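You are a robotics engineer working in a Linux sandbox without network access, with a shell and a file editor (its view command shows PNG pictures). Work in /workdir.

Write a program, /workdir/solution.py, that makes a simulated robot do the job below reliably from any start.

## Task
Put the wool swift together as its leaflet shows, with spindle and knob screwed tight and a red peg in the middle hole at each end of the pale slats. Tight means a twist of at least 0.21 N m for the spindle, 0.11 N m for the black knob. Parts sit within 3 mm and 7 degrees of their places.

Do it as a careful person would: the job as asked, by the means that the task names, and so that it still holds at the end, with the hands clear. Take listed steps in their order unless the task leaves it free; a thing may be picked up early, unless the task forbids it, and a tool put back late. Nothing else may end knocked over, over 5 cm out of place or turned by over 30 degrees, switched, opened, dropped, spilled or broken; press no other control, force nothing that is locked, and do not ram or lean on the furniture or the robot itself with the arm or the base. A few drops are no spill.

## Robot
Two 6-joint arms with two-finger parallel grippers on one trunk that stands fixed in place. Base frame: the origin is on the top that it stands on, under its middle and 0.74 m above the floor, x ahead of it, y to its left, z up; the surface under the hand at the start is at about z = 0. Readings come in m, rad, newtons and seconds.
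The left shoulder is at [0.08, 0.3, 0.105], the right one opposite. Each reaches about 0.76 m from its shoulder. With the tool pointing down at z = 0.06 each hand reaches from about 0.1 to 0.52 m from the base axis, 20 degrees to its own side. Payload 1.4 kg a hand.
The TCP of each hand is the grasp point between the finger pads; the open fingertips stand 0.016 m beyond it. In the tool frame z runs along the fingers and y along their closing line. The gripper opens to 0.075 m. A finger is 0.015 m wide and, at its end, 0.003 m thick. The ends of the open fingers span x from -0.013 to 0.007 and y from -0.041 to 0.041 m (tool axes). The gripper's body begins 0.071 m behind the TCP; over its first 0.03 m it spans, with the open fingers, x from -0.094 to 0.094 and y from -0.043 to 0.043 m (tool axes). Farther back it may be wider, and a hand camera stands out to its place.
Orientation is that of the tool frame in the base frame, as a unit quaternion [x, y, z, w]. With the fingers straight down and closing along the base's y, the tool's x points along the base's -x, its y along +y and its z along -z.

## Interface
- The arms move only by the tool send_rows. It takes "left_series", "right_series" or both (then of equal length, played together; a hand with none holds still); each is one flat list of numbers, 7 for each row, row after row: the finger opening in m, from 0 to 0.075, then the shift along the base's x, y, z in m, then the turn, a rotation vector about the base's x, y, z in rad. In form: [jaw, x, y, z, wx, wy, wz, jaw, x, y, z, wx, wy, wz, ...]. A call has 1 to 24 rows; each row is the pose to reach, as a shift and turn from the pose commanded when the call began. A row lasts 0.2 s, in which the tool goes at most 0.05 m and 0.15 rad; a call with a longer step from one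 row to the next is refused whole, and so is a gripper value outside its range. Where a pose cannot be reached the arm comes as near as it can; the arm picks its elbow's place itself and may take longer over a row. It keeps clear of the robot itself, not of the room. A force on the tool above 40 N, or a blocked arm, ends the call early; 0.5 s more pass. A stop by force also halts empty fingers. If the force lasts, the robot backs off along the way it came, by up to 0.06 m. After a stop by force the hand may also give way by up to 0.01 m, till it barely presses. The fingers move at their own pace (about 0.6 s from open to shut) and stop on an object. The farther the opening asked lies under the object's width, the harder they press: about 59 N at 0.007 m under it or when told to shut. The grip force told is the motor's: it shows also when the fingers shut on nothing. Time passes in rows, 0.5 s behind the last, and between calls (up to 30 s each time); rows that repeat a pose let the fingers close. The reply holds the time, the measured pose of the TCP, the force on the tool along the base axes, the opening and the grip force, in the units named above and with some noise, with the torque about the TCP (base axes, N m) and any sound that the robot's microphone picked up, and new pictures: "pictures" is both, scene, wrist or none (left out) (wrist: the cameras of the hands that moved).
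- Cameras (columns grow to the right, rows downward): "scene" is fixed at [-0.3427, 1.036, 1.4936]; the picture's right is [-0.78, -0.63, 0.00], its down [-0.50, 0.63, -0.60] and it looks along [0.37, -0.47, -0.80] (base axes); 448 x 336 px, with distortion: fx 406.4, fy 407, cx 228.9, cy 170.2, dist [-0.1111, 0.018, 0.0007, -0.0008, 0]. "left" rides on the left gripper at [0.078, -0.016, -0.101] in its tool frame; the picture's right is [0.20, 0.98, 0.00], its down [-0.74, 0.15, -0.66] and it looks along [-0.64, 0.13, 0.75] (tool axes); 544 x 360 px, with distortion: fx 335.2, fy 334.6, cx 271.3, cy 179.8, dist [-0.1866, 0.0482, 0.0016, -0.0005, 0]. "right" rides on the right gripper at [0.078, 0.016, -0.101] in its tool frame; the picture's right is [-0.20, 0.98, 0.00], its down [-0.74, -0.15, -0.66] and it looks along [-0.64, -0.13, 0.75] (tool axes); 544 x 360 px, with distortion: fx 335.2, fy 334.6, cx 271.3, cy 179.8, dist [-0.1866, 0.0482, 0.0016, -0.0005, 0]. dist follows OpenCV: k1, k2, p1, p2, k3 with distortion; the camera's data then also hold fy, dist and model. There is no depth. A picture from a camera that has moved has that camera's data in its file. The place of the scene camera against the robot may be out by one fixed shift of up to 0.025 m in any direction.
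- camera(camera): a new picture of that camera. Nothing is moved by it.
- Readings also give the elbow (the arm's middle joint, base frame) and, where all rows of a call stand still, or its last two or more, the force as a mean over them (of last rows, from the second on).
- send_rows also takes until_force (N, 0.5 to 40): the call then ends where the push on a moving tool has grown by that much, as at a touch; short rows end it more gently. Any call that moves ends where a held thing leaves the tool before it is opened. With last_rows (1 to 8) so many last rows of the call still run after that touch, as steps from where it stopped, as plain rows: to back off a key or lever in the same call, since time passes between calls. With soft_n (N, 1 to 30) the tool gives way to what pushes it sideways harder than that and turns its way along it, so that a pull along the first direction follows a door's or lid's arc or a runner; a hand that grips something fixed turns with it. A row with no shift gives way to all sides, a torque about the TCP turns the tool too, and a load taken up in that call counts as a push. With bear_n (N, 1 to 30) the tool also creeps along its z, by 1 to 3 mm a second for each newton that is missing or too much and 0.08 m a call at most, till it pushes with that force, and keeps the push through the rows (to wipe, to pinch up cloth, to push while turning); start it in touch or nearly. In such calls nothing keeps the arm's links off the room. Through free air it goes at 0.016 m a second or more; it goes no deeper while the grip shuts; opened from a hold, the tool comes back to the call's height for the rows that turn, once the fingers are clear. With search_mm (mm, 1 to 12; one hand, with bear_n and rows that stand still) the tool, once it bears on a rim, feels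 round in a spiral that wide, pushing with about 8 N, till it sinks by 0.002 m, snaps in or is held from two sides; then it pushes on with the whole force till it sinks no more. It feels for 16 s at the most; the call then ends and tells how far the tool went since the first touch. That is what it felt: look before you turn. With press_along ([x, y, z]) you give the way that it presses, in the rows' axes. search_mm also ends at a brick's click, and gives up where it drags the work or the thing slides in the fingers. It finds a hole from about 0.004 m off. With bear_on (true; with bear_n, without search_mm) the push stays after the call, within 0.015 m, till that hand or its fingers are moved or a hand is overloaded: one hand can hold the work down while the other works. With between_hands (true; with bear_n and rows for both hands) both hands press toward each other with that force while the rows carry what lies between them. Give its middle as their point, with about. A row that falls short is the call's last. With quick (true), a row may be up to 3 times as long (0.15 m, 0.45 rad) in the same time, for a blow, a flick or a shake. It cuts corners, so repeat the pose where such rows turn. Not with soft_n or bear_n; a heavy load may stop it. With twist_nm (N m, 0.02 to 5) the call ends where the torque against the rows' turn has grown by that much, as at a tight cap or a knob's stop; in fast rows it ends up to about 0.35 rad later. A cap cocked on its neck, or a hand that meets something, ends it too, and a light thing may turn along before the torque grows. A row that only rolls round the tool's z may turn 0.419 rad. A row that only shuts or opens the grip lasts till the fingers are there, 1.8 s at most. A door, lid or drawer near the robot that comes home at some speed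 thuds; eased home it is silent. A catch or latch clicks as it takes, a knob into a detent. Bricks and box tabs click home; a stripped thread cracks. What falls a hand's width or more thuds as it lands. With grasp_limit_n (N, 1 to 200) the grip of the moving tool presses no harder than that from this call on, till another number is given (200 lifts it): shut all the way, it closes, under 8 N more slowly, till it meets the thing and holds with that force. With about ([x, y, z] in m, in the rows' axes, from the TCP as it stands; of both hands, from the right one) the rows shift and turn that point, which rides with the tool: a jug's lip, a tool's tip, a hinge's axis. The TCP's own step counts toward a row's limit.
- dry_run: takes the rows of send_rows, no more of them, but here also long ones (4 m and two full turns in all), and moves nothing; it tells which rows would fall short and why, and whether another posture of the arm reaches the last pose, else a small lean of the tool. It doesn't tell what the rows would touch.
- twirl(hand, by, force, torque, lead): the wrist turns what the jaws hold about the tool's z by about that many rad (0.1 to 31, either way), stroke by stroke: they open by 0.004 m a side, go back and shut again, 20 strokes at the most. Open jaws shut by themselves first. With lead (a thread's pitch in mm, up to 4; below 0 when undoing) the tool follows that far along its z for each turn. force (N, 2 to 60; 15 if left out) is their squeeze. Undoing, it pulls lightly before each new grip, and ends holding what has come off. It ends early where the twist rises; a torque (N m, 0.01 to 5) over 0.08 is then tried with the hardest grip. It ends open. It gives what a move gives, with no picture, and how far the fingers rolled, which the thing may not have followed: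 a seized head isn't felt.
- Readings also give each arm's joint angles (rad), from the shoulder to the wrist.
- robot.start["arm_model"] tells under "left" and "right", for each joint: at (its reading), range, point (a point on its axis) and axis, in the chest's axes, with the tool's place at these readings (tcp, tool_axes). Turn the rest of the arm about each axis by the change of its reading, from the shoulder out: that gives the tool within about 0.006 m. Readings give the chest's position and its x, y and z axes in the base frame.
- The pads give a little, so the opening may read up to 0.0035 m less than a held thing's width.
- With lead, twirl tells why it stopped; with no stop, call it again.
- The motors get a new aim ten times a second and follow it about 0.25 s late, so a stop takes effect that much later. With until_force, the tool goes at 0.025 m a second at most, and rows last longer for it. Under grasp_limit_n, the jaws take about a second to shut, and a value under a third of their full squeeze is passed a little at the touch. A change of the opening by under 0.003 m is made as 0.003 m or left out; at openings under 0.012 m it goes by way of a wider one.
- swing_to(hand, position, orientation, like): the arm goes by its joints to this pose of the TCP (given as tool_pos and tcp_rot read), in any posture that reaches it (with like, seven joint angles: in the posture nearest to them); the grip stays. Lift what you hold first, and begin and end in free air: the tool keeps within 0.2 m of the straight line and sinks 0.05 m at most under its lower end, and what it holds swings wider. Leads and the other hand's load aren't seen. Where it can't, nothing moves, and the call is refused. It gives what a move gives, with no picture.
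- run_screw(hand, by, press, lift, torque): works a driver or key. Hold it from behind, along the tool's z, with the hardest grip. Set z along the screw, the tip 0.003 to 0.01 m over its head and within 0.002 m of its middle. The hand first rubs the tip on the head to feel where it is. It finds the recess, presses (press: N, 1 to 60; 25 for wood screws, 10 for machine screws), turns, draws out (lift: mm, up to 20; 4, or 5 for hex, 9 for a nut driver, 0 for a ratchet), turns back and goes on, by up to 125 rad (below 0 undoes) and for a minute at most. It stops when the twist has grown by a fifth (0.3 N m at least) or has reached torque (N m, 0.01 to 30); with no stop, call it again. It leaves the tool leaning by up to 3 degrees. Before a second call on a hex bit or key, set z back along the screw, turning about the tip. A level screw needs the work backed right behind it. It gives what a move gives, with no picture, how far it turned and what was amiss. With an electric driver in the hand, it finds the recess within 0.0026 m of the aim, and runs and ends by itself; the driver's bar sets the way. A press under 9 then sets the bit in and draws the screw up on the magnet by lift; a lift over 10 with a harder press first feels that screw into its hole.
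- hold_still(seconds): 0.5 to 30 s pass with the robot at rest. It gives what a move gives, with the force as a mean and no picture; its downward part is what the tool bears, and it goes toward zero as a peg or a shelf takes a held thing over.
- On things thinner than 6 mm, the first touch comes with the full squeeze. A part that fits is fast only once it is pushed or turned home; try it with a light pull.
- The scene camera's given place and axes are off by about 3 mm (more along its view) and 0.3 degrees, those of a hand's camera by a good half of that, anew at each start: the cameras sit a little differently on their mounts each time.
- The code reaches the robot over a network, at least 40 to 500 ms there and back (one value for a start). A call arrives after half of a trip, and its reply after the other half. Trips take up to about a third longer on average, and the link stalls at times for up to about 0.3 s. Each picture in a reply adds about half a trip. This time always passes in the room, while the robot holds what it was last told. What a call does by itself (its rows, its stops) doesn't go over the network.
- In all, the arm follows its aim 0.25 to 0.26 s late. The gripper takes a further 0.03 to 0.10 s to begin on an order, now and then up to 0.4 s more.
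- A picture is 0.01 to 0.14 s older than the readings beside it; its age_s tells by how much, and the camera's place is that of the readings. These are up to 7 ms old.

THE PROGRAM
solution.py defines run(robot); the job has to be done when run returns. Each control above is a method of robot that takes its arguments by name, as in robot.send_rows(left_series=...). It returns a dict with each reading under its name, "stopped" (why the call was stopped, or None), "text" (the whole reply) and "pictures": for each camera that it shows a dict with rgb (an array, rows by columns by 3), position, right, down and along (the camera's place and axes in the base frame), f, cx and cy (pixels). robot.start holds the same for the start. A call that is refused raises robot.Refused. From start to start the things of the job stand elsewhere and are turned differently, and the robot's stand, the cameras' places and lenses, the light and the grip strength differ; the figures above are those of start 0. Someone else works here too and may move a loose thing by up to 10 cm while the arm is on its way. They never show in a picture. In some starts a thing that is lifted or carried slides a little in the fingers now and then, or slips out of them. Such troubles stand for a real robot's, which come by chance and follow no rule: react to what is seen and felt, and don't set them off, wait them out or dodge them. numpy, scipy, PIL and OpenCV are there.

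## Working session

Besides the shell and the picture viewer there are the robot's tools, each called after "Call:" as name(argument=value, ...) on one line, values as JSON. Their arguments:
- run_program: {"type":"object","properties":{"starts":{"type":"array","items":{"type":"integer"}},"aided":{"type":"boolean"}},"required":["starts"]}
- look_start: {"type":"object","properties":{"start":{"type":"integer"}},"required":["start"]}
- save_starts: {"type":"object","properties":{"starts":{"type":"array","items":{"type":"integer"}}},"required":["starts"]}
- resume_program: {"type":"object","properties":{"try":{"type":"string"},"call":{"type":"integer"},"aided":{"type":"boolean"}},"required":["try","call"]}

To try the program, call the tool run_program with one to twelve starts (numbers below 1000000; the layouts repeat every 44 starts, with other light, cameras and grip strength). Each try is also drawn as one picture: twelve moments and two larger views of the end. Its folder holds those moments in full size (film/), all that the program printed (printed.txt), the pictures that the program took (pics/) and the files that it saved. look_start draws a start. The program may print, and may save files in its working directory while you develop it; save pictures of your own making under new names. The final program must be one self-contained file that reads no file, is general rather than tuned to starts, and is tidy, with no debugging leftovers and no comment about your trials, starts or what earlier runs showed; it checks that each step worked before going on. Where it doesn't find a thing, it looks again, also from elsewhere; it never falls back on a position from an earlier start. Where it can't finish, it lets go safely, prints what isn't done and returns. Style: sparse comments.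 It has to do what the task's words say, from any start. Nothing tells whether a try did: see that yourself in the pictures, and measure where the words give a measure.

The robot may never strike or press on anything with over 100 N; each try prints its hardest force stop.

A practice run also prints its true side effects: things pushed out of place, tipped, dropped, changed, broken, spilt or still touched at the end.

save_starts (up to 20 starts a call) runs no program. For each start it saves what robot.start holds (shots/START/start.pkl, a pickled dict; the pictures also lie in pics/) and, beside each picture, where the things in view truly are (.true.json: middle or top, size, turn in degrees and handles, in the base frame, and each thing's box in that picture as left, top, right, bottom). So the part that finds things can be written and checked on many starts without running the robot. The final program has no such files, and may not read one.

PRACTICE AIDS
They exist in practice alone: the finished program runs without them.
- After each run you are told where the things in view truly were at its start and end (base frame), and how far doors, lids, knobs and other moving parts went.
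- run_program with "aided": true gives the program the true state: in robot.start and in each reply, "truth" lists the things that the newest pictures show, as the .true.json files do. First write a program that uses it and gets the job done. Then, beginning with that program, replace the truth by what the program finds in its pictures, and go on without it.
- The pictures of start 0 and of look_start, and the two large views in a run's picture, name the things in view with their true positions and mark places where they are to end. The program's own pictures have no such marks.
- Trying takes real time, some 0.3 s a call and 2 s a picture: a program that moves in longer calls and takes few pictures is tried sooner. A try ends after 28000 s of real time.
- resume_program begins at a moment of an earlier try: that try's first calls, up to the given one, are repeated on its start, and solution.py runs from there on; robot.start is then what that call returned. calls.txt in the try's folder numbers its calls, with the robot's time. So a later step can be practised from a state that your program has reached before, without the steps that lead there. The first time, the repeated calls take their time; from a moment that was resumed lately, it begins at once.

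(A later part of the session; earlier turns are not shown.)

```bash
cd /workdir && cat src/07z_site.py src/08_motion.py
```

```text
# ---------------------------------------------------------------- where the swift is built

# A part's place on its anchor; the height above it where the two meet; how closely to aim there,
# in mm and degrees of heading; and its play once it is in.
Seat = namedtuple("Seat", "anchor local depth aim play")
# The height above its seat where a screwed part first rests, where to grip it, and the torque to read.
Thread = namedtuple("Thread", "length grip torque")
THREADS = {SPINDLE: Thread(0.005, 0.041, 0.48), KNOB: Thread(0.009, 0.027, 0.3)}
LEAD = 0.00125 / (2 * np.pi)
BEARING = 15
RELAY = 5
TRIES = 8


def leaflet_order(world):
    """The parts that go onto the base slat, each with its seat."""
    def seat(anchor, x, z, yaw, depth, aim, play):
        return Seat(anchor, flat(x * MM, 0, yaw * DEG, z * MM), depth * MM, aim,
                    np.r_[0.35 * MM, 0.35 * MM, 0.25 * MM, np.array(play) * DEG])

    holes = [seat(slat, x, 2, 0, 16, (0.6, 8), (1, 1, 0)) for slat in (world.lower, world.upper) for x in (122, -122)]
    return {world.cross: seat(world.base, 0, 0, 90, 9, (0.4, 0.6), (0.1, 0.1, 0.9)),
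            world.spindle: seat(world.base, 0, 3, 0, 15, (0.6, 8), (0.3, 0.3, 0)),
            world.discs[0]: seat(world.spindle, 0, 41, 0, 47, (0.7, 8), (0.3, 0.3, 0)),
            world.lower: seat(world.spindle, 0, 50, 45, 38, (0.7, 2), (0.7, 0.7, 4)),
            world.upper: seat(world.lower, 0, 0, 90, 29, (0.7, 1), (0.4, 0.4, 0.9)),
            world.discs[1]: seat(world.spindle, 0, 68, 0, 20, (0.7, 8), (0.7, 0.7, 0)),
            world.knob: seat(world.spindle, 0, 78, 0, 10, (0.6, 8), (0.3, 0.3, 0)),
            **dict(zip(world.pegs, holes))}


def laid_out(world, site):
    """The poses of all parts of a swift whose base slat lies at the site."""
    poses = {world.base: site}
    for body, seat in leaflet_order(world).items():
        poses[body] = poses[seat.anchor] @ seat.local
    return poses


def seatings(world, body, T, seat, gone=(), ghost=()):
    """The ratings for fitting a part; the knob has to be held from above for its first turn."""
    places = ratings(world, body, T, HOVER + (seat.depth if seat else HOVER), gone, ghost)
    for costs, tools, _ in places:
        costs[(tools[:, 2, 2] > -0.9) & (body.shape is KNOB)] = np.inf
    return places


def distance_map(space, boxes, z):
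    """A function from places to how far the nearest obstacle is at some height."""
    distances = space.distance(TABLE[::2, ::2] + Z * z, boxes)
    return lambda P: ndimage.map_coordinates(distances, np.moveaxis((P - TABLE[0, 0])[..., :2] / (2 * CELL), -1, 0),
                                             order=1, mode="nearest")


def spokes(sites, yaw, length):
    """Points along a slat, for many sites given as x, y and heading."""
    along = np.c_[np.cos(sites[:, 2] + yaw), np.sin(sites[:, 2] + yaw), np.zeros(len(sites))]
    return (sites * (1, 1, 0))[:, None] + np.linspace(-1, 1, 17)[:, None] * (length / 2 - 0.01) * along[:, None]


def in_the_way(world, sites, margin=0.042):
    """For each small part on the table, whether it lies too near a swift at each of the sites."""
    dark = np.hstack([spokes(sites, yaw, 0.28) for yaw in (0, np.pi / 2)])
    both = np.hstack([dark] + [spokes(sites, yaw * np.pi / 4, 0.34) for yaw in (1, 3)])
    small = {world.spindle: dark, world.discs[0]: dark, world.discs[1]: both, world.knob: both}
    return {body: clearance(points * (1, 1, 0) + Z * 0.008, body.shape.placed(body.T), 0, 0.05).min(1) < margin
            for body, points in small.items() if body.known and body.parent is None}


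def rough_costs(world, sites):
    """A first rating of many sites, by the room round them and their distance from the arms."""
    crowded = in_the_way(world, sites)
    costs = RELAY * sum(crowded.values(), np.zeros(len(sites)))
    for gone, z, yaws, length in (([], 0.009, [0], 0.28), ([world.cross], 0.009, [2], 0.28),
                                  ([world.cross, world.lower, world.upper], 0.062, [1, 3], 0.34)):
        space = Space(world, world.arms[0], [world.base, *crowded, *gone], parked=True)
        distance = distance_map(space, space.boxes, z)
        room = np.min([distance(spokes(sites, yaw * np.pi / 4, length)).min(1) for yaw in yaws], 0) - 0.02
        costs += np.where(room < 0.006, np.inf, 4 * ramp(room, 0.035, 0.006) ** 2)
    near, far = np.sort([norm(sites[:, :2] - foot(side)[:2], axis=1) for side in SIDES.values()], 0)
    return costs + 40 * np.maximum(abs(near - 0.265) - 0.04, 0) + 10 * np.maximum(far - 0.38, 0)


def appraise(world, site, limit):
    """What it costs to build the swift at a site, step by step; it gives up beyond the limit."""
    poses, order, gone, ghost, total = laid_out(world, site), leaflet_order(world), [], [], 0
    for body, T in poses.items():
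        if body in order or norm(T - body.T) > 0.001:
            places = seatings(world, body, T, order.get(body), gone, ghost)
            cost = 2 * RELAY + min(rating[0].min() for rating in places)
            if body is world.pegs[0]:
                peg_picks = [ratings(world, peg, peg.T, LIFT, gone, ghost) for peg in world.pegs if peg.known]
            if body.shape is PEG:
                cost = min([cost] + [cheapest(holds(world, body, picks, places)) for picks in peg_picks])
            elif body.known:
                cost = min(cost, cheapest(holds(world, body, ratings(world, body, body.T, LIFT, gone, ghost), places)))
            total += min(cost, 50)
        ghost, gone = ghost + body.shape.placed(T), gone + [body] * (body.shape is not PEG)
        if body.shape in THREADS:
            thread = THREADS[body.shape]
            sweeps = [stroke(Space(world, arm, gone, ghost, True), T[:3, 3] + Z * (thread.grip + thread.length))
                      for arm in world.arms]
            total += 12 / (max(first - last for first, last in sweeps) + 0.2) - 3.6
        if total > limit:
            break
    return total


def choose_site(world):
    """The best place for the base slat; the discs are put in the order that suits it."""
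    grid = itertools.product(np.arange(0.16, 0.42, 0.0125), np.arange(-0.4, 0.5, 0.0125), np.arange(24) * np.pi / 24)
    sites = np.vstack([(*world.base.T[:2, 3], heading(world.base.T)), list(grid)])
    costs = []
    for _ in world.discs:
        costs.append(rough_costs(world, sites))
        world.discs.reverse()
    discs, swapped, costs = world.discs, np.argmin(costs, 0), np.min(costs, 0)
    best, left = (np.inf, world.base.T, discs), costs.copy()
    for _ in range(24):
        i = np.argmin(left)
        if left[i] + 8 >= best[0]:
            break
        world.discs = discs[::-1] if swapped[i] else discs
        cost = costs[i] + appraise(world, flat(*sites[i]), best[0] - costs[i])
        world.trace.append((sites[i], costs[i], cost))
        best = min(best, (cost, flat(*sites[i]), world.discs), key=lambda entry: entry[0])
        apart = norm(sites[:, :2] - sites[i, :2], axis=1) / 0.05 + abs(wrap(sites[:, 2] - sites[i, 2], np.pi)) / 0.6
        left += 6 * ramp(apart, 1.5, 0.5)
    world.discs = best[2]
    return best[1]


def stopover(world, body, site, holder=None):
    """A free place on the table from which a part can go on to its seat: the cost, and the way there."""
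    poses, order, shape = laid_out(world, site), leaflet_order(world), body.shape
    parts = [part for part in poses if part.shape is not PEG or part is body]
    earlier = [part for part in parts[:parts.index(body)] if not part.seat]
    ghost = [box for part in earlier for box in part.shape.placed(poses[part])]
    if holder:
        usable = np.array([np.allclose(grasp.tool, holder.hold.grasp.tool) for grasp in grasps(shape)])
        picks = [(np.where(usable & (arm is holder), 0, np.inf), usable, usable) for arm in world.arms]
    else:
        picks = ratings(world, body, body.T, clearing(world, body))
    places = seatings(world, body, poses[body], order.get(body), earlier, ghost)
    space = Space(world, world.arms[0], [body], [box for part in parts for box in part.shape.placed(poses[part])], True)
    maps, options = [distance_map(space, space.boxes, z) for z in (0.008, 0.06)], []
    for release in shape.rests + shape.tips:
        rest = max(shape.rests, key=lambda rest: rest[2, :3] @ release[2, :3])
        if release is not shape.rests[0] and (body.T[2, 2] > 0.9 or rest[2, 2] < body.T[2, 2] - 0.3):
            continue
        upright = len(shape.flanks) and abs(release[2, 2]) > 0.9
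        spots = np.array(list(itertools.product(np.arange(0.1, 0.5, 0.02), np.arange(-0.56, 0.6, 0.02),
                                                np.arange(1 if upright else 12) * np.pi / 6)))
        balls = shape.balls[::max(len(shape.balls) // 10, 1)]
        P = np.array([apply(flat(*spot) @ release, balls[:, :3]) for spot in spots])
        room = (np.min([distance(P) for distance in maps], 0) - balls[:, 3]).min(1)
        costs = np.where(room < 0.014, np.inf, 3 * ramp(room, 0.045, 0.014)) + 6 * (rest is not release)
        for rating in (picks, places):
            costs += np.min([min(cost.min(), 9) + 25 * np.maximum(
                abs(norm(spots[:, :2] - foot(arm.side)[:2], axis=1) - 0.31) - 0.09, 0)
                for arm, (cost, _, _) in zip(world.arms, rating)], 0)
        wanted = 15 if upright else 40
        for i in np.argsort(costs + world.rng.uniform(0, 1.5, len(spots)))[:5 * wanted]:
            spot = flat(*spots[i])
            ways = holds(world, body, picks, ratings(world, body, spot @ release)) if np.isfinite(costs[i]) else []
            if ways:
                onward = cheapest(holds(world, body, ratings(world, body, spot @ rest, LIFT, earlier, ghost), places))
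                options.append((ways[0].cost + min(onward, 30 + 10 * (1 - rest[2, 2])) + costs[i] / 2, ways[0]))
                wanted -= 1
            if not wanted:
                break
    return min(options, key=lambda option: option[0], default=(np.inf, None))


def open_seats(world, shape):
    """The seats that a part of this shape could be in by now."""
    return [seat for part, seat in leaflet_order(world).items()
            if part.shape is shape and (seat.anchor.seat or seat.anchor is world.base)]


def clearing(world, body):
    """How far a part has to be lifted to come free."""
    offsets = [((inv(seat.anchor.T @ seat.local) @ body.T)[:3, 3], seat.depth) for seat in open_seats(world, body.shape)]
    return max([LIFT] + [depth + HOVER - offset[2] for offset, depth in offsets
                         if norm(offset[:2]) < 0.005 and offset[2] > -0.005])
# ---------------------------------------------------------------- moving

class Driver:
    """Sends the arms along paths of true postures, leading each joint by what its friction holds back."""

    SAG = np.array([0, 6, 2, 0, 0, 0]) * MM
    DRAG = np.array([7, 14, 13, 12, 11, 11]) * MM
    STIFFNESS = np.array([80, 80, 80, 10, 10, 10])

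    def __init__(self, robot, world):
        self.robot, self.world = robot, world
        for arm in world.arms:
            arm.jaw, arm.drag = 0.075, self.DRAG.copy()
            arm.doubt = np.tile(np.diag([0.0, 0.003 ** 2]), (6, 1, 1))
            self.relax(arm)

    def call(self, name, **options):
        try:
            reply = getattr(self.robot, name)(**options)
        except self.robot.Refused as refusal:
            raise Trouble("the robot refused a move: %s" % refusal) from None
        self.world.read(reply)
        return reply

    def look(self, arm):
        picture = self.robot.camera(camera=arm.name)["pictures"][arm.name]
        return self.world.develop(arm, picture)

    def aims(self, arm, postures, push=0.0):
        """The commands that take the joints through some postures, and how far each ran since it turned."""
        aims, run, last = [], np.zeros(6), arm.q
        for posture, push in zip(postures, np.broadcast_to(push, len(postures))):
            step = posture - arm.bend(posture - arm.posture + arm.q) - last
            step *= abs(step) > 0.001
            run, last = step + run * (run * step >= 0), last + step
            bearing = push and push * jacobian(arm.side, last, forward(arm.side, last)[:3, 3])[2] / self.STIFFNESS
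            aims.append(np.clip(last - self.SAG + arm.drag * np.sign(run) - bearing, LOW + 0.03, HIGH - 0.03))
        return aims, run

    def send(self, aims, **options):
        """Plays rows of commanded postures, for one arm or both; returns the reply and whether all ran."""
        paths = np.array([[arm.aim, *rows] for arm, rows in aims.items()]).transpose(1, 0, 2)
        rows, pace = [], 0.3 if options.get("quick") else 0.8
        for a, b in zip(paths, paths[1:]):
            n = int(max(self.strides(arm.side, *ends) for arm, *ends in zip(aims, a, b)) * pace) + 1
            rows += list(np.linspace(a, b, n + 1)[1:])
        for first in range(0, len(rows), 24):
            series = {}
            for arm, path in zip(aims, np.array(rows[first:first + 24]).transpose(1, 0, 2)):
                start, arm.aim = forward(arm.side, arm.aim), path[-1]
                series[arm.name + "_series"] = [
                    float(v) for T in forward(arm.side, path)
                    for v in (arm.jaw, *(T - start)[:3, 3], *rotvec(T[:3, :3] @ start[:3, :3].T))]
            reply = self.call("send_rows", **series, **options)
            if reply["stopped"] or "out of reach" in reply["text"]:
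                for arm in aims:
                    self.relax(arm)
                return reply, False
        return reply, True

    @staticmethod
    def strides(side, a, b):
        """How many rows a straight joint move takes at a brisk pace."""
        T = forward(side, np.linspace(a, b, 9))
        turns = norm(rotvec(T[1:, :3, :3] @ T[:-1, :3, :3].transpose(0, 2, 1)), axis=1)
        return 8 * max(norm(np.diff(T[:, :3, 3], axis=0), axis=1).max() / 0.038, turns.max() / 0.115)

    def relax(self, arm):
        """Takes the command to be where the arm rests, when it is not known."""
        arm.aim = arm.q - self.SAG
        arm.doubt[:, 0, 0] += 0.015 ** 2

    def follow(self, paths, touching=False, push=0.0, **options):
        """Moves along rows of postures; in the air it learns from where the joints come to rest."""
        plans = {arm: self.aims(arm, path, push) for arm, path in paths.items()}
        before = {arm: arm.q for arm in paths}
        reply, done = self.send({arm: aims + aims[-1:] for arm, (aims, _) in plans.items()}, **options)
        if not done:
            raise Stopped(reply["stopped"] or "a pose was out of reach")
        for arm, (aims, run) in plans.items():
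            way = np.sign(run) * (abs(run) > 0.009)
            arm.miss, arm.way = arm.q - (aims[-1] + self.SAG - arm.drag * way), way
            if not touching:
                gone = min(norm(arm.q - before[arm]), 1)
                P = arm.doubt + np.diag([0.0007 ** 2 + 0.012 ** 2 * gone, 0.003 ** 2 * gone])
                H = np.c_[abs(way), -way]
                PH = np.einsum("nij,nj->ni", P, H)
                K = PH / ((PH * H).sum(1) + 0.0025 ** 2 + (0.004 * gone) ** 2)[:, None]
                arm.doubt = P - K[:, :, None] * PH[:, None]
                arm.aim = arm.aim + K[:, 0] * arm.miss
                arm.drag = np.clip(arm.drag + K[:, 1] * arm.miss, 0.003, 0.03)
        return reply

    def paced(self, sides, corners, speed=1.0):
        """Rows along straight joint moves, easing in and out of each, for one or more arms at once."""
        rows = []
        for a, b in zip(corners, corners[1:]):
            n = int(max(map(self.strides, sides, a, b)) / speed) + 2
            pace = np.minimum(np.minimum(np.arange(n) + 1, n - np.arange(n)) / 2, 1)
            rows += [np.add(a, t * np.subtract(b, a)) for t in np.cumsum(pace) / pace.sum()]
        return np.array(rows).transpose(1, 0, 2)

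    def swing(self, goals):
        arms = list(goals)
        rows = self.paced([arm.side for arm in arms], [[arm.posture for arm in arms], list(goals.values())])
        self.follow(dict(zip(arms, rows)))

    def balls(self, arm):
        balls = hand_balls(arm.side, arm.gap if arm.load else max(arm.gap, arm.jaw))
        if arm.load:
            held = arm.load.shape.balls
            balls = np.vstack([balls, np.c_[apply(arm.load.local, held[:, :3]), held[:, 3]]])
        return balls

    def posture(self, arm, T):
        q = arm.solve(T)
        if np.min(arm.leeway(q)) < 0:
            raise Trouble("the %s hand cannot reach that far" % arm.name)
        return q

    def travel(self, arm, goal):
        """Goes round the obstacles to a posture."""
        corners = Space(self.world, arm, [arm.load]).route(goal, self.balls(arm), self.world.rng)
        self.follow({arm: self.paced([arm.side], [[q] for q in corners], 0.8 if arm.load else 1)[0]})

    def straight(self, arm, T, step):
        shift, spin = (T - arm.T)[:3, 3], rotvec(T[:3, :3] @ arm.T[:3, :3].T)
        n = int(max(norm(shift) / step, norm(spin) / step / 4)) + 1
        return self.posture(arm, np.array([pose(arm.T[:3, 3] + shift * t, turn(spin * t) @ arm.T[:3, :3])
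                                           for t in np.r_[np.arange(1, n), n - 0.25, n] / n]))

    def line(self, arm, T, step=0.012, **options):
        return self.follow({arm: self.straight(arm, T, step)}, **options)

    def jaws(self, arm, opening, **options):
        arm.jaw = float(np.clip(opening, 0, 0.075))
        self.send({arm: [arm.aim]}, **options)
```

```bash
cd /workdir && cat src/09_skills.py
```

```text
# ---------------------------------------------------------------- looking about

def lookout(arm, way, azimuth):
    """A high posture in which the hand camera looks down; azimuth counts outward, in degrees."""
    return np.array([azimuth * DEG * arm.side, -0.35, 0.05, -0.1, -0.6 * way * arm.side, 1.57 * way * arm.side])


class Scout:
    """Finds the parts and keeps track of them."""

    def __init__(self, robot):
        self.world = World(robot.start)
        self.driver = Driver(robot, self.world)

    def note(self, *words):
        pass

    def look(self, arm):
        """Takes a picture and follows up what has left its place; returns the things seen."""
        world = self.world
        view = self.view = self.driver.look(arm)
        seen = world.observe(view)
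        lost, kept = ({body.root() for body in bodies if not body.root().parent} for bodies in (view.missed, seen))
        if len(lost - kept) > max(len(kept), 1):
            seen.update(world.distrust(view, seen))
            self.note("distrust", len(lost), len(seen))
        for body in list(view.missed):
            pivots = (body is world.base and world.cross.seat or body is world.lower and body.seat
                      or isinstance(body.parent, Arm))
            loose = body.parent is None and body is not world.leaflet
            if body not in seen and (pivots and respin(world, body, view) or loose and refind(world, body, [view])):
                self.note("followed", body.name, body.T[:3, 3] * 1000)
                seen.update(world.observe(view, seen))
        return seen

    def survey(self):
        world, driver = self.world, self.driver
        for arm in world.arms:
            world.gauge(world.develop(arm, driver.robot.start["pictures"][arm.name]))
        driver.swing({arm: arm.solve(pose(arm.T[:3, 3] + Z * 0.035, downward(0, 0.12))) for arm in world.arms})
        driver.swing({arm: np.array([0, 0, 0, -0.15, 0, 0]) for arm in world.arms})
        views = []
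        for stations in zip([(-1, 20), (-1, -15), (1, 50), (1, 20), (1, -12), (1, -40)],
                            [(-1, -15), (-1, 20), (1, -40), (1, -12), (1, 20), (1, 65)]):
            for arm in world.arms:
                arm.jaw = 0.004
            driver.swing({arm: lookout(arm, *station) for arm, station in zip(world.arms, stations)})
            views += [driver.look(arm) for arm in world.arms]
            if len(views) == 2:
                for view in views:
                    world.gauge(view)
        last = world.reply
        for arm in world.arms:
            arm.table_tone = np.median([view.table for view in views if view.arm is arm], 0)
        for bodies in ([world.leaflet], [world.block], [world.lower, world.upper], [world.base, world.cross]):
            find(world, bodies, views)
        if world.block.known:
            find_pegs(world, views)
        # The first round only gives a good start, since large corrections leave the filter too sure.
        doubt = world.P.copy()
        for sweeps in (1, 2):
            world.P, seen = doubt.copy(), {view: {} for view in views}
            for view in views * sweeps:
                world.read(view.reply)
                seen[view].update(world.observe(view, seen[view]))
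        world.read(last)
        find_fitted(world, world.spindle, [(world.block, BLOCK_SPINDLE)], views)
        for bodies in ([world.spindle], world.discs, [world.knob]):
            find(world, bodies, views)
        world.heights = survey_clutter(world, views)
        world.tidy()
        for body in world.bodies():
            body.missed = False
        for body in (world.block, world.base, *leaflet_order(world)):
            if not body.known and body.shape is not PEG:
                with contextlib.suppress(Trouble):
                    self.locate(body)

    def park(self, arm):
        if abs(arm.posture - rest_posture(arm)).max() > 0.2:
            self.driver.travel(arm, rest_posture(arm))

    def watch(self, arm, point, distance=0.26, but=(), unlike=()):
        """Takes the camera to where it sees a point, from another side than before; returns its line of sight."""
        options = vantages(self.world, arm, point, distance, but)
        options.sort(key=lambda option: option[0] + sum(2 * ramp(option[2] @ sight, 0.7, 1) for sight in unlike))
        for cost, posture, sight in options[:3]:
            try:
                arm.jaw = 0.075
                self.driver.travel(arm, posture)
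                self.note("watch", arm.name, cost, sight, norm(arm.camera.T[:3, 3] - point))
                return sight
            except Blocked:
                continue

    def inspect(self, point, distance, but=(), unlike=()):
        """Looks at a point with the nearer free hand; returns the line of sight and what was seen."""
        for arm in sorted(self.world.arms, key=lambda arm: norm(point - foot(arm.side))):
            if not arm.load:
                if not self.world.other(arm).load:
                    self.park(self.world.other(arm))
                sight = self.watch(arm, point, distance, but, unlike)
                if sight is not None:
                    return sight, self.look(arm)
        return None, {}

    def locate(self, body):
        """Looks for a part round where it last was, then all over the table; a closer look has to bear it out."""
        world, views, sights = self.world, [], []
        last = body.T[:3, 3] * (1, 1, 0)
        near = last[:2] if last.any() else None
        spots = [last] * 3 * bool(last.any()) + sorted(
            (np.array([x, y, 0]) for x in (0.15, 0.42) for y in np.arange(-0.55, 0.7, 0.2)),
            key=lambda spot: norm(spot - (last if last.any() else world.block.T[:3, 3])))
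        places = [(world.block, hole) for hole in {PEG: BLOCK_PEGS, SPINDLE: [BLOCK_SPINDLE]}.get(body.shape, [])]
        places += [(seat.anchor, raised(seat.local, height))
                   for seat in open_seats(world, body.shape) for height in (0, 0.005, 0.009)]

        def search(spot, distance, unlike, near, reach):
            sight, _ = self.inspect(spot, distance, [body], unlike)
            if sight is not None:
                body.known = False
                sights.append(sight)
                views.append(self.view)
                find_fitted(world, body, places, views[-2:])
                find(world, [body], views[-2:], near, reach, True)
                self.note("search", body.name, body.known, body.T[:3, 3] * 1000, body.T[2, :3], [round(v[0], 1) for v in world.verdicts[:5]])
            return body.known

        body.known = False
        for spot in spots:
            if search(spot, 0.34, sights * (spot is last), near, 9):
                middle = body.shape.middle(body.T)
                if search(middle, 0.22, sights[-1:], middle[:2], 0.08):
                    if body is world.block:
                        find_pegs(world, views)
                    world.observe(views[-1])
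                    body.missed = False
                    return
        raise Trouble("the %s is nowhere to be seen" % body.name)


# ---------------------------------------------------------------- handling parts

class Fitter(Scout):
    """Picks parts up, puts them down, fits them and screws them in."""

    def grip(self, body, hold):
        """Closes a hand on a part, steering by its own camera."""
        world, driver, arm = self.world, self.driver, hold.arm
        grasp, planned = inv(body.T) @ hold.pick, body.T
        self.park(world.other(arm))
        arm.jaw = hold.gap
        driver.travel(arm, driver.posture(arm, hold.pick @ pose(-Z * BACK)))
        for back in (0.006, 0):
            self.look(arm)
            if body.missed or norm((body.T - planned)[:3, 3]) > 0.015 or norm(body.T[:3, 0] - planned[:3, 0]) > 0.2:
                raise Trouble("the %s is not where it was" % body.name)
            if back:
                self.check_grasp(arm, body, body.T @ grasp)
            driver.line(arm, body.T @ grasp @ pose(-Z * back))
        for _ in range(2):
            self.note("settle", (arm.T - body.T @ grasp)[:3, 3] * 1000)
            if (abs(arm.T - body.T @ grasp)[:3, 3] > np.array([1.5, 1.5, 0.7]) * MM).any():
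                driver.line(arm, body.T @ grasp)
        arm.hold = hold
        driver.jaws(arm, 0)
        self.note("grip", arm.gap, hold.grasp.width)
        if not self.gripping(arm):
            raise Trouble("the fingers missed the %s" % body.name)

    def check_grasp(self, arm, body, tool):
        """Makes sure from close by that a part lies the way up that was thought, with room for the fingers."""
        world = self.world
        if body.parent is None and (body.shape is KNOB or not len(body.shape.flanks)):
            other_way = overturned(world, self.view, body)
            self.note("flip", body.name, np.array(world.flip))
            if other_way is not None:
                body.reset(None, other_way, spread(1, 1))
                raise Trouble("the %s lies the other way up" % body.name)
        postures = self.driver.straight(arm, tool, 0.01)
        if Space(world, arm, [body]).room(postures, hand_balls(arm.side, arm.jaw), False, -0.01).min() < -0.001:
            raise Trouble("there is no room for the fingers at the %s" % body.name)

    @staticmethod
    def gripping(arm):
        return abs(arm.gap - arm.hold.grasp.width + 0.001) < 0.004

    def pick(self, body, hold):
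        """Grips and lifts a part; the fingers centre it and turn it flat to their pads."""
        arm, lift = hold.arm, clearing(self.world, body)
        self.grip(body, hold)
        body.attach(arm)
        R, centre = body.local[:3, :3], apply(inv(body.local), (0, 0, 0.005))
        if len(body.shape.flanks):
            R, centre = between(R[:, 2], unit(R[:, 2] * (1, 0, 1))) @ R, centre * (0, 0, 1)
        else:
            across = 1 + np.argmax(abs(R[1, 1:]))
            R, centre[across] = between(R[:, across], Y * np.sign(R[1, across])) @ R, 0.009 * (across == 2)
        body.local = pose(apply(body.local, centre) * (1, 0, 1) - R @ centre, R)
        body.loosen(np.r_[0.7 * MM, 0.4 * MM, 0.5 * MM, DEG, 2 * DEG, DEG], arm.T)
        arm.load, body.seat = body, None
        self.driver.line(arm, raised(arm.T, lift))
        self.check_load(arm)

    def check_load(self, arm):
        """Makes sure that the part is still in the hand, and sees how it lies there."""
        if not self.gripping(arm):
            raise Trouble("the %s has slipped out of the fingers" % arm.load.name)
        arm.load.loosen(SLIDE / 6, arm.T)
        self.look(arm)
        if arm.load.missed:
            arm.load.loosen(SLIDE * 2, arm.T)
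            self.look(arm)

    def carry(self, arm, T, height):
        """Takes the held part to some height over a pose; returns that pose, turned as the hold needs it."""
        body = arm.load
        T = min(spins(body.shape, T), key=lambda spin: norm(spin @ inv(body.local) - arm.hold.place))
        self.driver.travel(arm, self.driver.posture(arm, raised(T, height) @ inv(body.local)))
        self.check_load(arm)
        return T

    def put(self, arm, T):
        """Sets the held part down on the table."""
        body, driver = arm.load, self.driver
        T = self.carry(arm, T, LIFT)
        if clearance(apply(T, body.shape.balls[:, :3]), self.world.boxes([body]), body.shape.balls[:, 3]).min() < 0:
            raise Trouble("something lies where the %s should go" % body.name)
        driver.line(arm, raised(T, 0.005) @ inv(body.local))
        for _ in range(2):
            if (body.T - T)[2, 3] > 0.001:
                driver.line(arm, raised(T, -0.0015) @ inv(body.local), 0.004, touching=True)
        self.let_go(arm)
        body.reset(None, pose(body.T[:3, 3] * (1, 1, 0) + Z * T[2, 3], T[:3, :3]), ON_TABLE / 4)
        body.missed = body not in self.back_off(arm)

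    def let_go(self, arm):
        self.driver.jaws(arm, arm.hold.parting)
        arm.load = None

    def back_off(self, arm):
        ways = [arm.T @ pose(-Z * BACK * share) for share in (1, 0.75, 0.5, 0.25, 0)]
        self.driver.line(arm, next((T for T in ways if arm.leeway(arm.solve(T)) > 0.04), arm.T))
        return self.look(arm)

    def withdraw(self, arm):
        """Takes a hand, with what it holds, straight out from among things."""
        for _ in range(6):
            if Space(self.world, arm, [arm.load]).room(arm.posture[None], self.driver.balls(arm), False)[0] > 0.008:
                return
            ways = [raised(arm.T, 0.015)] + [arm.T @ pose(-Z * 0.015)] * (not arm.load)
            ways = [T for T in ways if arm.leeway(arm.solve(T)) > 0.03]
            if ways:
                self.driver.line(arm, ways[-1])

    def landing(self, arm, goal, point, tolerance, subsets):
        """The joint steps, by as few joints as are worth their scatter, that take a point to its goal."""
        at = apply(arm.T, point)
        J = jacobian(arm.side, arm.posture, at) / tolerance[:, None]
        error = np.r_[apply(goal, point) - at, rotvec(goal[:3, :3] @ arm.T[:3, :3].T)] / tolerance
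        options = []
        for subset in subsets:
            step = np.zeros(6)
            step[subset] = np.linalg.lstsq(J[:, subset], error, rcond=None)[0]
            rest = norm(error - J @ step)
            options.append((rest ** 2 + (0.0015 * norm(J[:, subset])) ** 2, rest, step))
        return min(options, key=lambda option: option[0])[1:]

    def align(self, arm, goal, tolerance, height, look):
        """Hovers where the shoulder alone will lower the held part to its goal; returns that step."""
        subsets = [[1, *more] for n in range(1, 6) for more in itertools.combinations((0, 2, 3, 4, 5), n)]
        fresh, point = False, arm.load.local[:3, 3]
        for attempt in range(10):
            rest, drop = self.landing(arm, goal(), point, tolerance, [[1]])
            if attempt == 0 or rest < 1 + 0.08 * attempt and not fresh:
                look()
                rest, drop = self.landing(arm, goal(), point, tolerance, [[1]])
                fresh = rest < 3
            self.note("align", attempt, round(rest, 2), (apply(forward(arm.side, arm.posture + drop), point) - apply(inv(arm.stand) @ goal(), point)) * 1000, round(drop[1] * 1000))
            if rest < 1 + 0.08 * attempt:
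                break
            step = self.landing(arm, goal(), point, tolerance, subsets)[1]
            hover = step[1] + height / jacobian(arm.side, arm.posture, apply(arm.T, point))[2, 1]
            step[1] = hover if abs(hover) > 0.008 else 0
            run_up = np.array([0.02, 0.02, 0.03, 0.03, 0.025, 0.025]) * (step != 0)
            self.driver.follow({arm: [arm.posture + step - run_up * t for t in (1, 1, 0.5, 0.2, 0)]})
        return self.landing(arm, goal(), point, tolerance, [[1]])[1]

    def wiggle(self, arm, T, radius, spin):
        """Circles the hand round a pose that bears down, so that a part on a rim slips in."""
        rows = [pose(T[:3, 3] + (turn(Z * a) @ X) * radius * size, turn(Z * spin * size * np.sin(a / 2)) @ T[:3, :3])
                for a, size in zip(np.arange(21) * np.pi / 4, np.interp(np.arange(21), (0, 17, 20), (0.15, 1, 0)))]
        self.driver.follow({arm: self.driver.posture(arm, np.array(rows))}, touching=True)

    def sink(self, arm, tool, left):
        """Lowers the held part in short steps till nothing is left to go; False if it stays stuck."""
        step, stuck = 0.005, 0
        while left() > 0.0012:
            before = left()
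            step = min(step, before + 0.002)
            self.driver.line(arm, tool(before - step), 0.004, touching=True)
            self.note("sink", (arm.T - tool(0))[:3, 3] * 1000, np.array(arm.force))
            if before - left() > 0.4 * min(step, before):
                step = min(step * 1.6, 0.012)
                continue
            if left() < 0.0025 or stuck == 2:
                break
            step, stuck = 0.005, stuck + 1
            self.wiggle(arm, tool(left() - 0.003), 0.0015 * stuck + 0.0005, 0.03 * (not len(arm.load.shape.flanks)))
            self.note("wiggle", (arm.T - tool(0))[:3, 3] * 1000, np.array(arm.force))
        return left() < 0.0025

    def mate(self, arm, seat, rest):
        """Fits the held part into its seat, down to some height above it, while the other hand watches."""
        body, anchor, world, driver = arm.load, seat.anchor, self.world, self.driver
        depth = seat.depth - rest

        def tool(height):
            return anchor.T @ raised(seat.local, rest + height) @ inv(body.local)

        def left():
            return (inv(anchor.T) @ body.T - seat.local)[2, 3] - rest

        def look():
            for eye in eyes:
                self.look(eye)
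                self.note("seen", eye.name, (inv(anchor.T) @ body.T - seat.local)[:3, 3] * 1000, np.sqrt(np.diag(world.covariance(body, anchor))[:3]) * 1000)

        mouth = apply(anchor.T @ seat.local, Z * (seat.depth + 0.002))
        sight = self.watch(world.other(arm), mouth, but=[anchor, world.base, world.cross, world.spindle])
        eyes = [arm] if sight is None else [world.other(arm), arm]
        tolerance = np.r_[np.ones(3) * seat.aim[0] * MM, np.array([1.5, 1.5, seat.aim[1]]) * DEG]
        for _ in range(4):
            driver.line(arm, tool(depth + 0.006))
            step = self.align(arm, lambda: tool(depth), tolerance, 0.005, look)
            driver.follow({arm: [arm.posture + step * t for t in (0.5, 1, 1.5)]}, touching=True)
            self.note("entry", (inv(anchor.T) @ body.T - seat.local)[:3, 3] * 1000, np.array(arm.force))
            self.sink(arm, tool, left)
            world.jostle()
            body.loosen(SLIDE / 6, arm.T)
            look()
            if left() < 0.0025:
                return
        raise Trouble("the %s does not go into its place" % body.name)

    def wind(self, arm, axis, angles, push=0.0, **options):
        """Turns the hand clockwise about an upright axis, following the thread; False if it is stopped."""
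        rows = axis @ np.array([flat(0, 0, -a, -a * LEAD) for a in angles]) @ inv(axis) @ arm.T
        try:
            self.driver.follow({arm: self.driver.posture(arm, rows)}, touching=True, push=push, **options)
        except Stopped as stop:
            if "torque" not in str(stop):
                raise
            return False
        return True

    def start_thread(self, arm, axis):
        """Gives the held part a first turn, as far as the hand can, so that it stays on when let go."""
        angles = np.arange(1, 25) * 0.1
        q = arm.solve(axis @ np.array([flat(0, 0, -a) for a in angles]) @ inv(axis) @ arm.T)
        ok = arm.leeway(q) > 0.1
        ok[ok] = Space(self.world, arm, [arm.load]).room(q[ok], hand_balls(arm.side, arm.hold.parting)) > 0.002
        angles = angles[np.cumprod(ok) > 0]
        self.note("start thread", len(angles))
        if len(angles):
            self.wind(arm, axis, np.r_[angles, angles[-1]], np.r_[np.full(len(angles), 5), 0], twist_nm=0.2)

    def tighten(self, arm, axis, span, torque):
        """Twists on in small steps; True once the wrist has borne the torque, or nearly that for long."""
        start, strain = arm.T, 0
        for angle in np.arange(0.04, min(span, 0.9), 0.04):
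            goal = self.driver.posture(arm, axis @ flat(0, 0, -angle) @ inv(axis) @ start)
            self.driver.follow({arm: [goal]}, touching=True, push=BEARING)
            self.note("tighten", angle, wrap(heading(start) - heading(arm.T)), arm.torque[2], arm.force[2])
            strain += 1 if arm.torque[2] > torque else 0.25 * (arm.torque[2] > 0.7 * torque)
            if strain >= 2:
                break
        self.driver.follow({arm: [arm.posture]}, touching=True)
        return strain >= 2

    def screw(self, body, seat):
        """Screws a part that stands in its thread home and tight, stroke by stroke."""
        world, driver, thread = self.world, self.driver, THREADS[body.shape]

        def axis():
            return pose(apply(seat.anchor.T, seat.local[:3, 3]))

        def height():
            return (body.T - axis())[2, 3]

        def grip(yaw):
            return axis() @ pose(Z * (height() + thread.grip), downward(yaw))

        sweeps = {arm: stroke(Space(world, arm, parked=True), grip(0)[:3, 3]) for arm in world.arms}
        arm = max(sweeps, key=lambda arm: -np.diff(sweeps[arm])[0] - norm(axis()[:3, 3] - foot(arm.side)))
        first, last = sweeps[arm]
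        if first - last < 0.6:
            raise Trouble("neither hand can turn the %s" % body.name)
        self.park(world.other(arm))
        arm.jaw = 0.056
        driver.travel(arm, driver.posture(arm, raised(grip(first), 0.003)))
        for _ in range(int(1.6 * thread.length / LEAD / (first - last)) + 6):
            world.jostle()
            body.loosen(np.r_[0.2 * MM, 0.2 * MM, 0.4 * MM, 0.3 * DEG, 0.3 * DEG, 0])
            self.look(arm)
            self.note("stroke", first - last, (inv(seat.anchor.T) @ body.T - seat.local)[:3, 3] * 1000, (arm.T - grip(first))[:3, 3] * 1000, world.base.T[:2, 3] * 1000, heading(world.base.T) / DEG)
            if norm((arm.T - grip(first))[:3, 3]) > 0.002:
                driver.line(arm, grip(first))
            driver.jaws(arm, 0)
            if abs(arm.gap - 0.031) > 0.004:
                raise Trouble("the fingers missed the %s" % body.name)
            before, near = heading(arm.T), height() < 0.0013
            angles = np.linspace(0, first - last, int((first - last) / (0.07 if near else 0.142)) + 2)[1:]
            pushes = np.r_[np.full(len(angles), BEARING if near else 5), 0]
            free = self.wind(arm, axis(), np.r_[angles, angles[-1]], pushes, twist_nm=0.45 * thread.torque)
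            turned = wrap(before - heading(arm.T) - 1.5) + 1.5
            self.note("  turned", turned, np.array(arm.torque), np.array(arm.force))
            tight = not free and self.tighten(arm, axis(), first - last - turned + 0.15, thread.torque)
            body.local = raised(body.local, -turned * LEAD)
            driver.jaws(arm, 0.056)
            if tight:
                world.jostle()
                self.withdraw(arm)
                return
            yaws = np.linspace(first - wrap(before - heading(arm.T) - 1.5) - 1.5, first, 12)[1:]
            driver.follow({arm: driver.posture(arm, np.array([grip(yaw) for yaw in yaws]))}, quick=True)
        raise Trouble("the %s does not get tight" % body.name)
```

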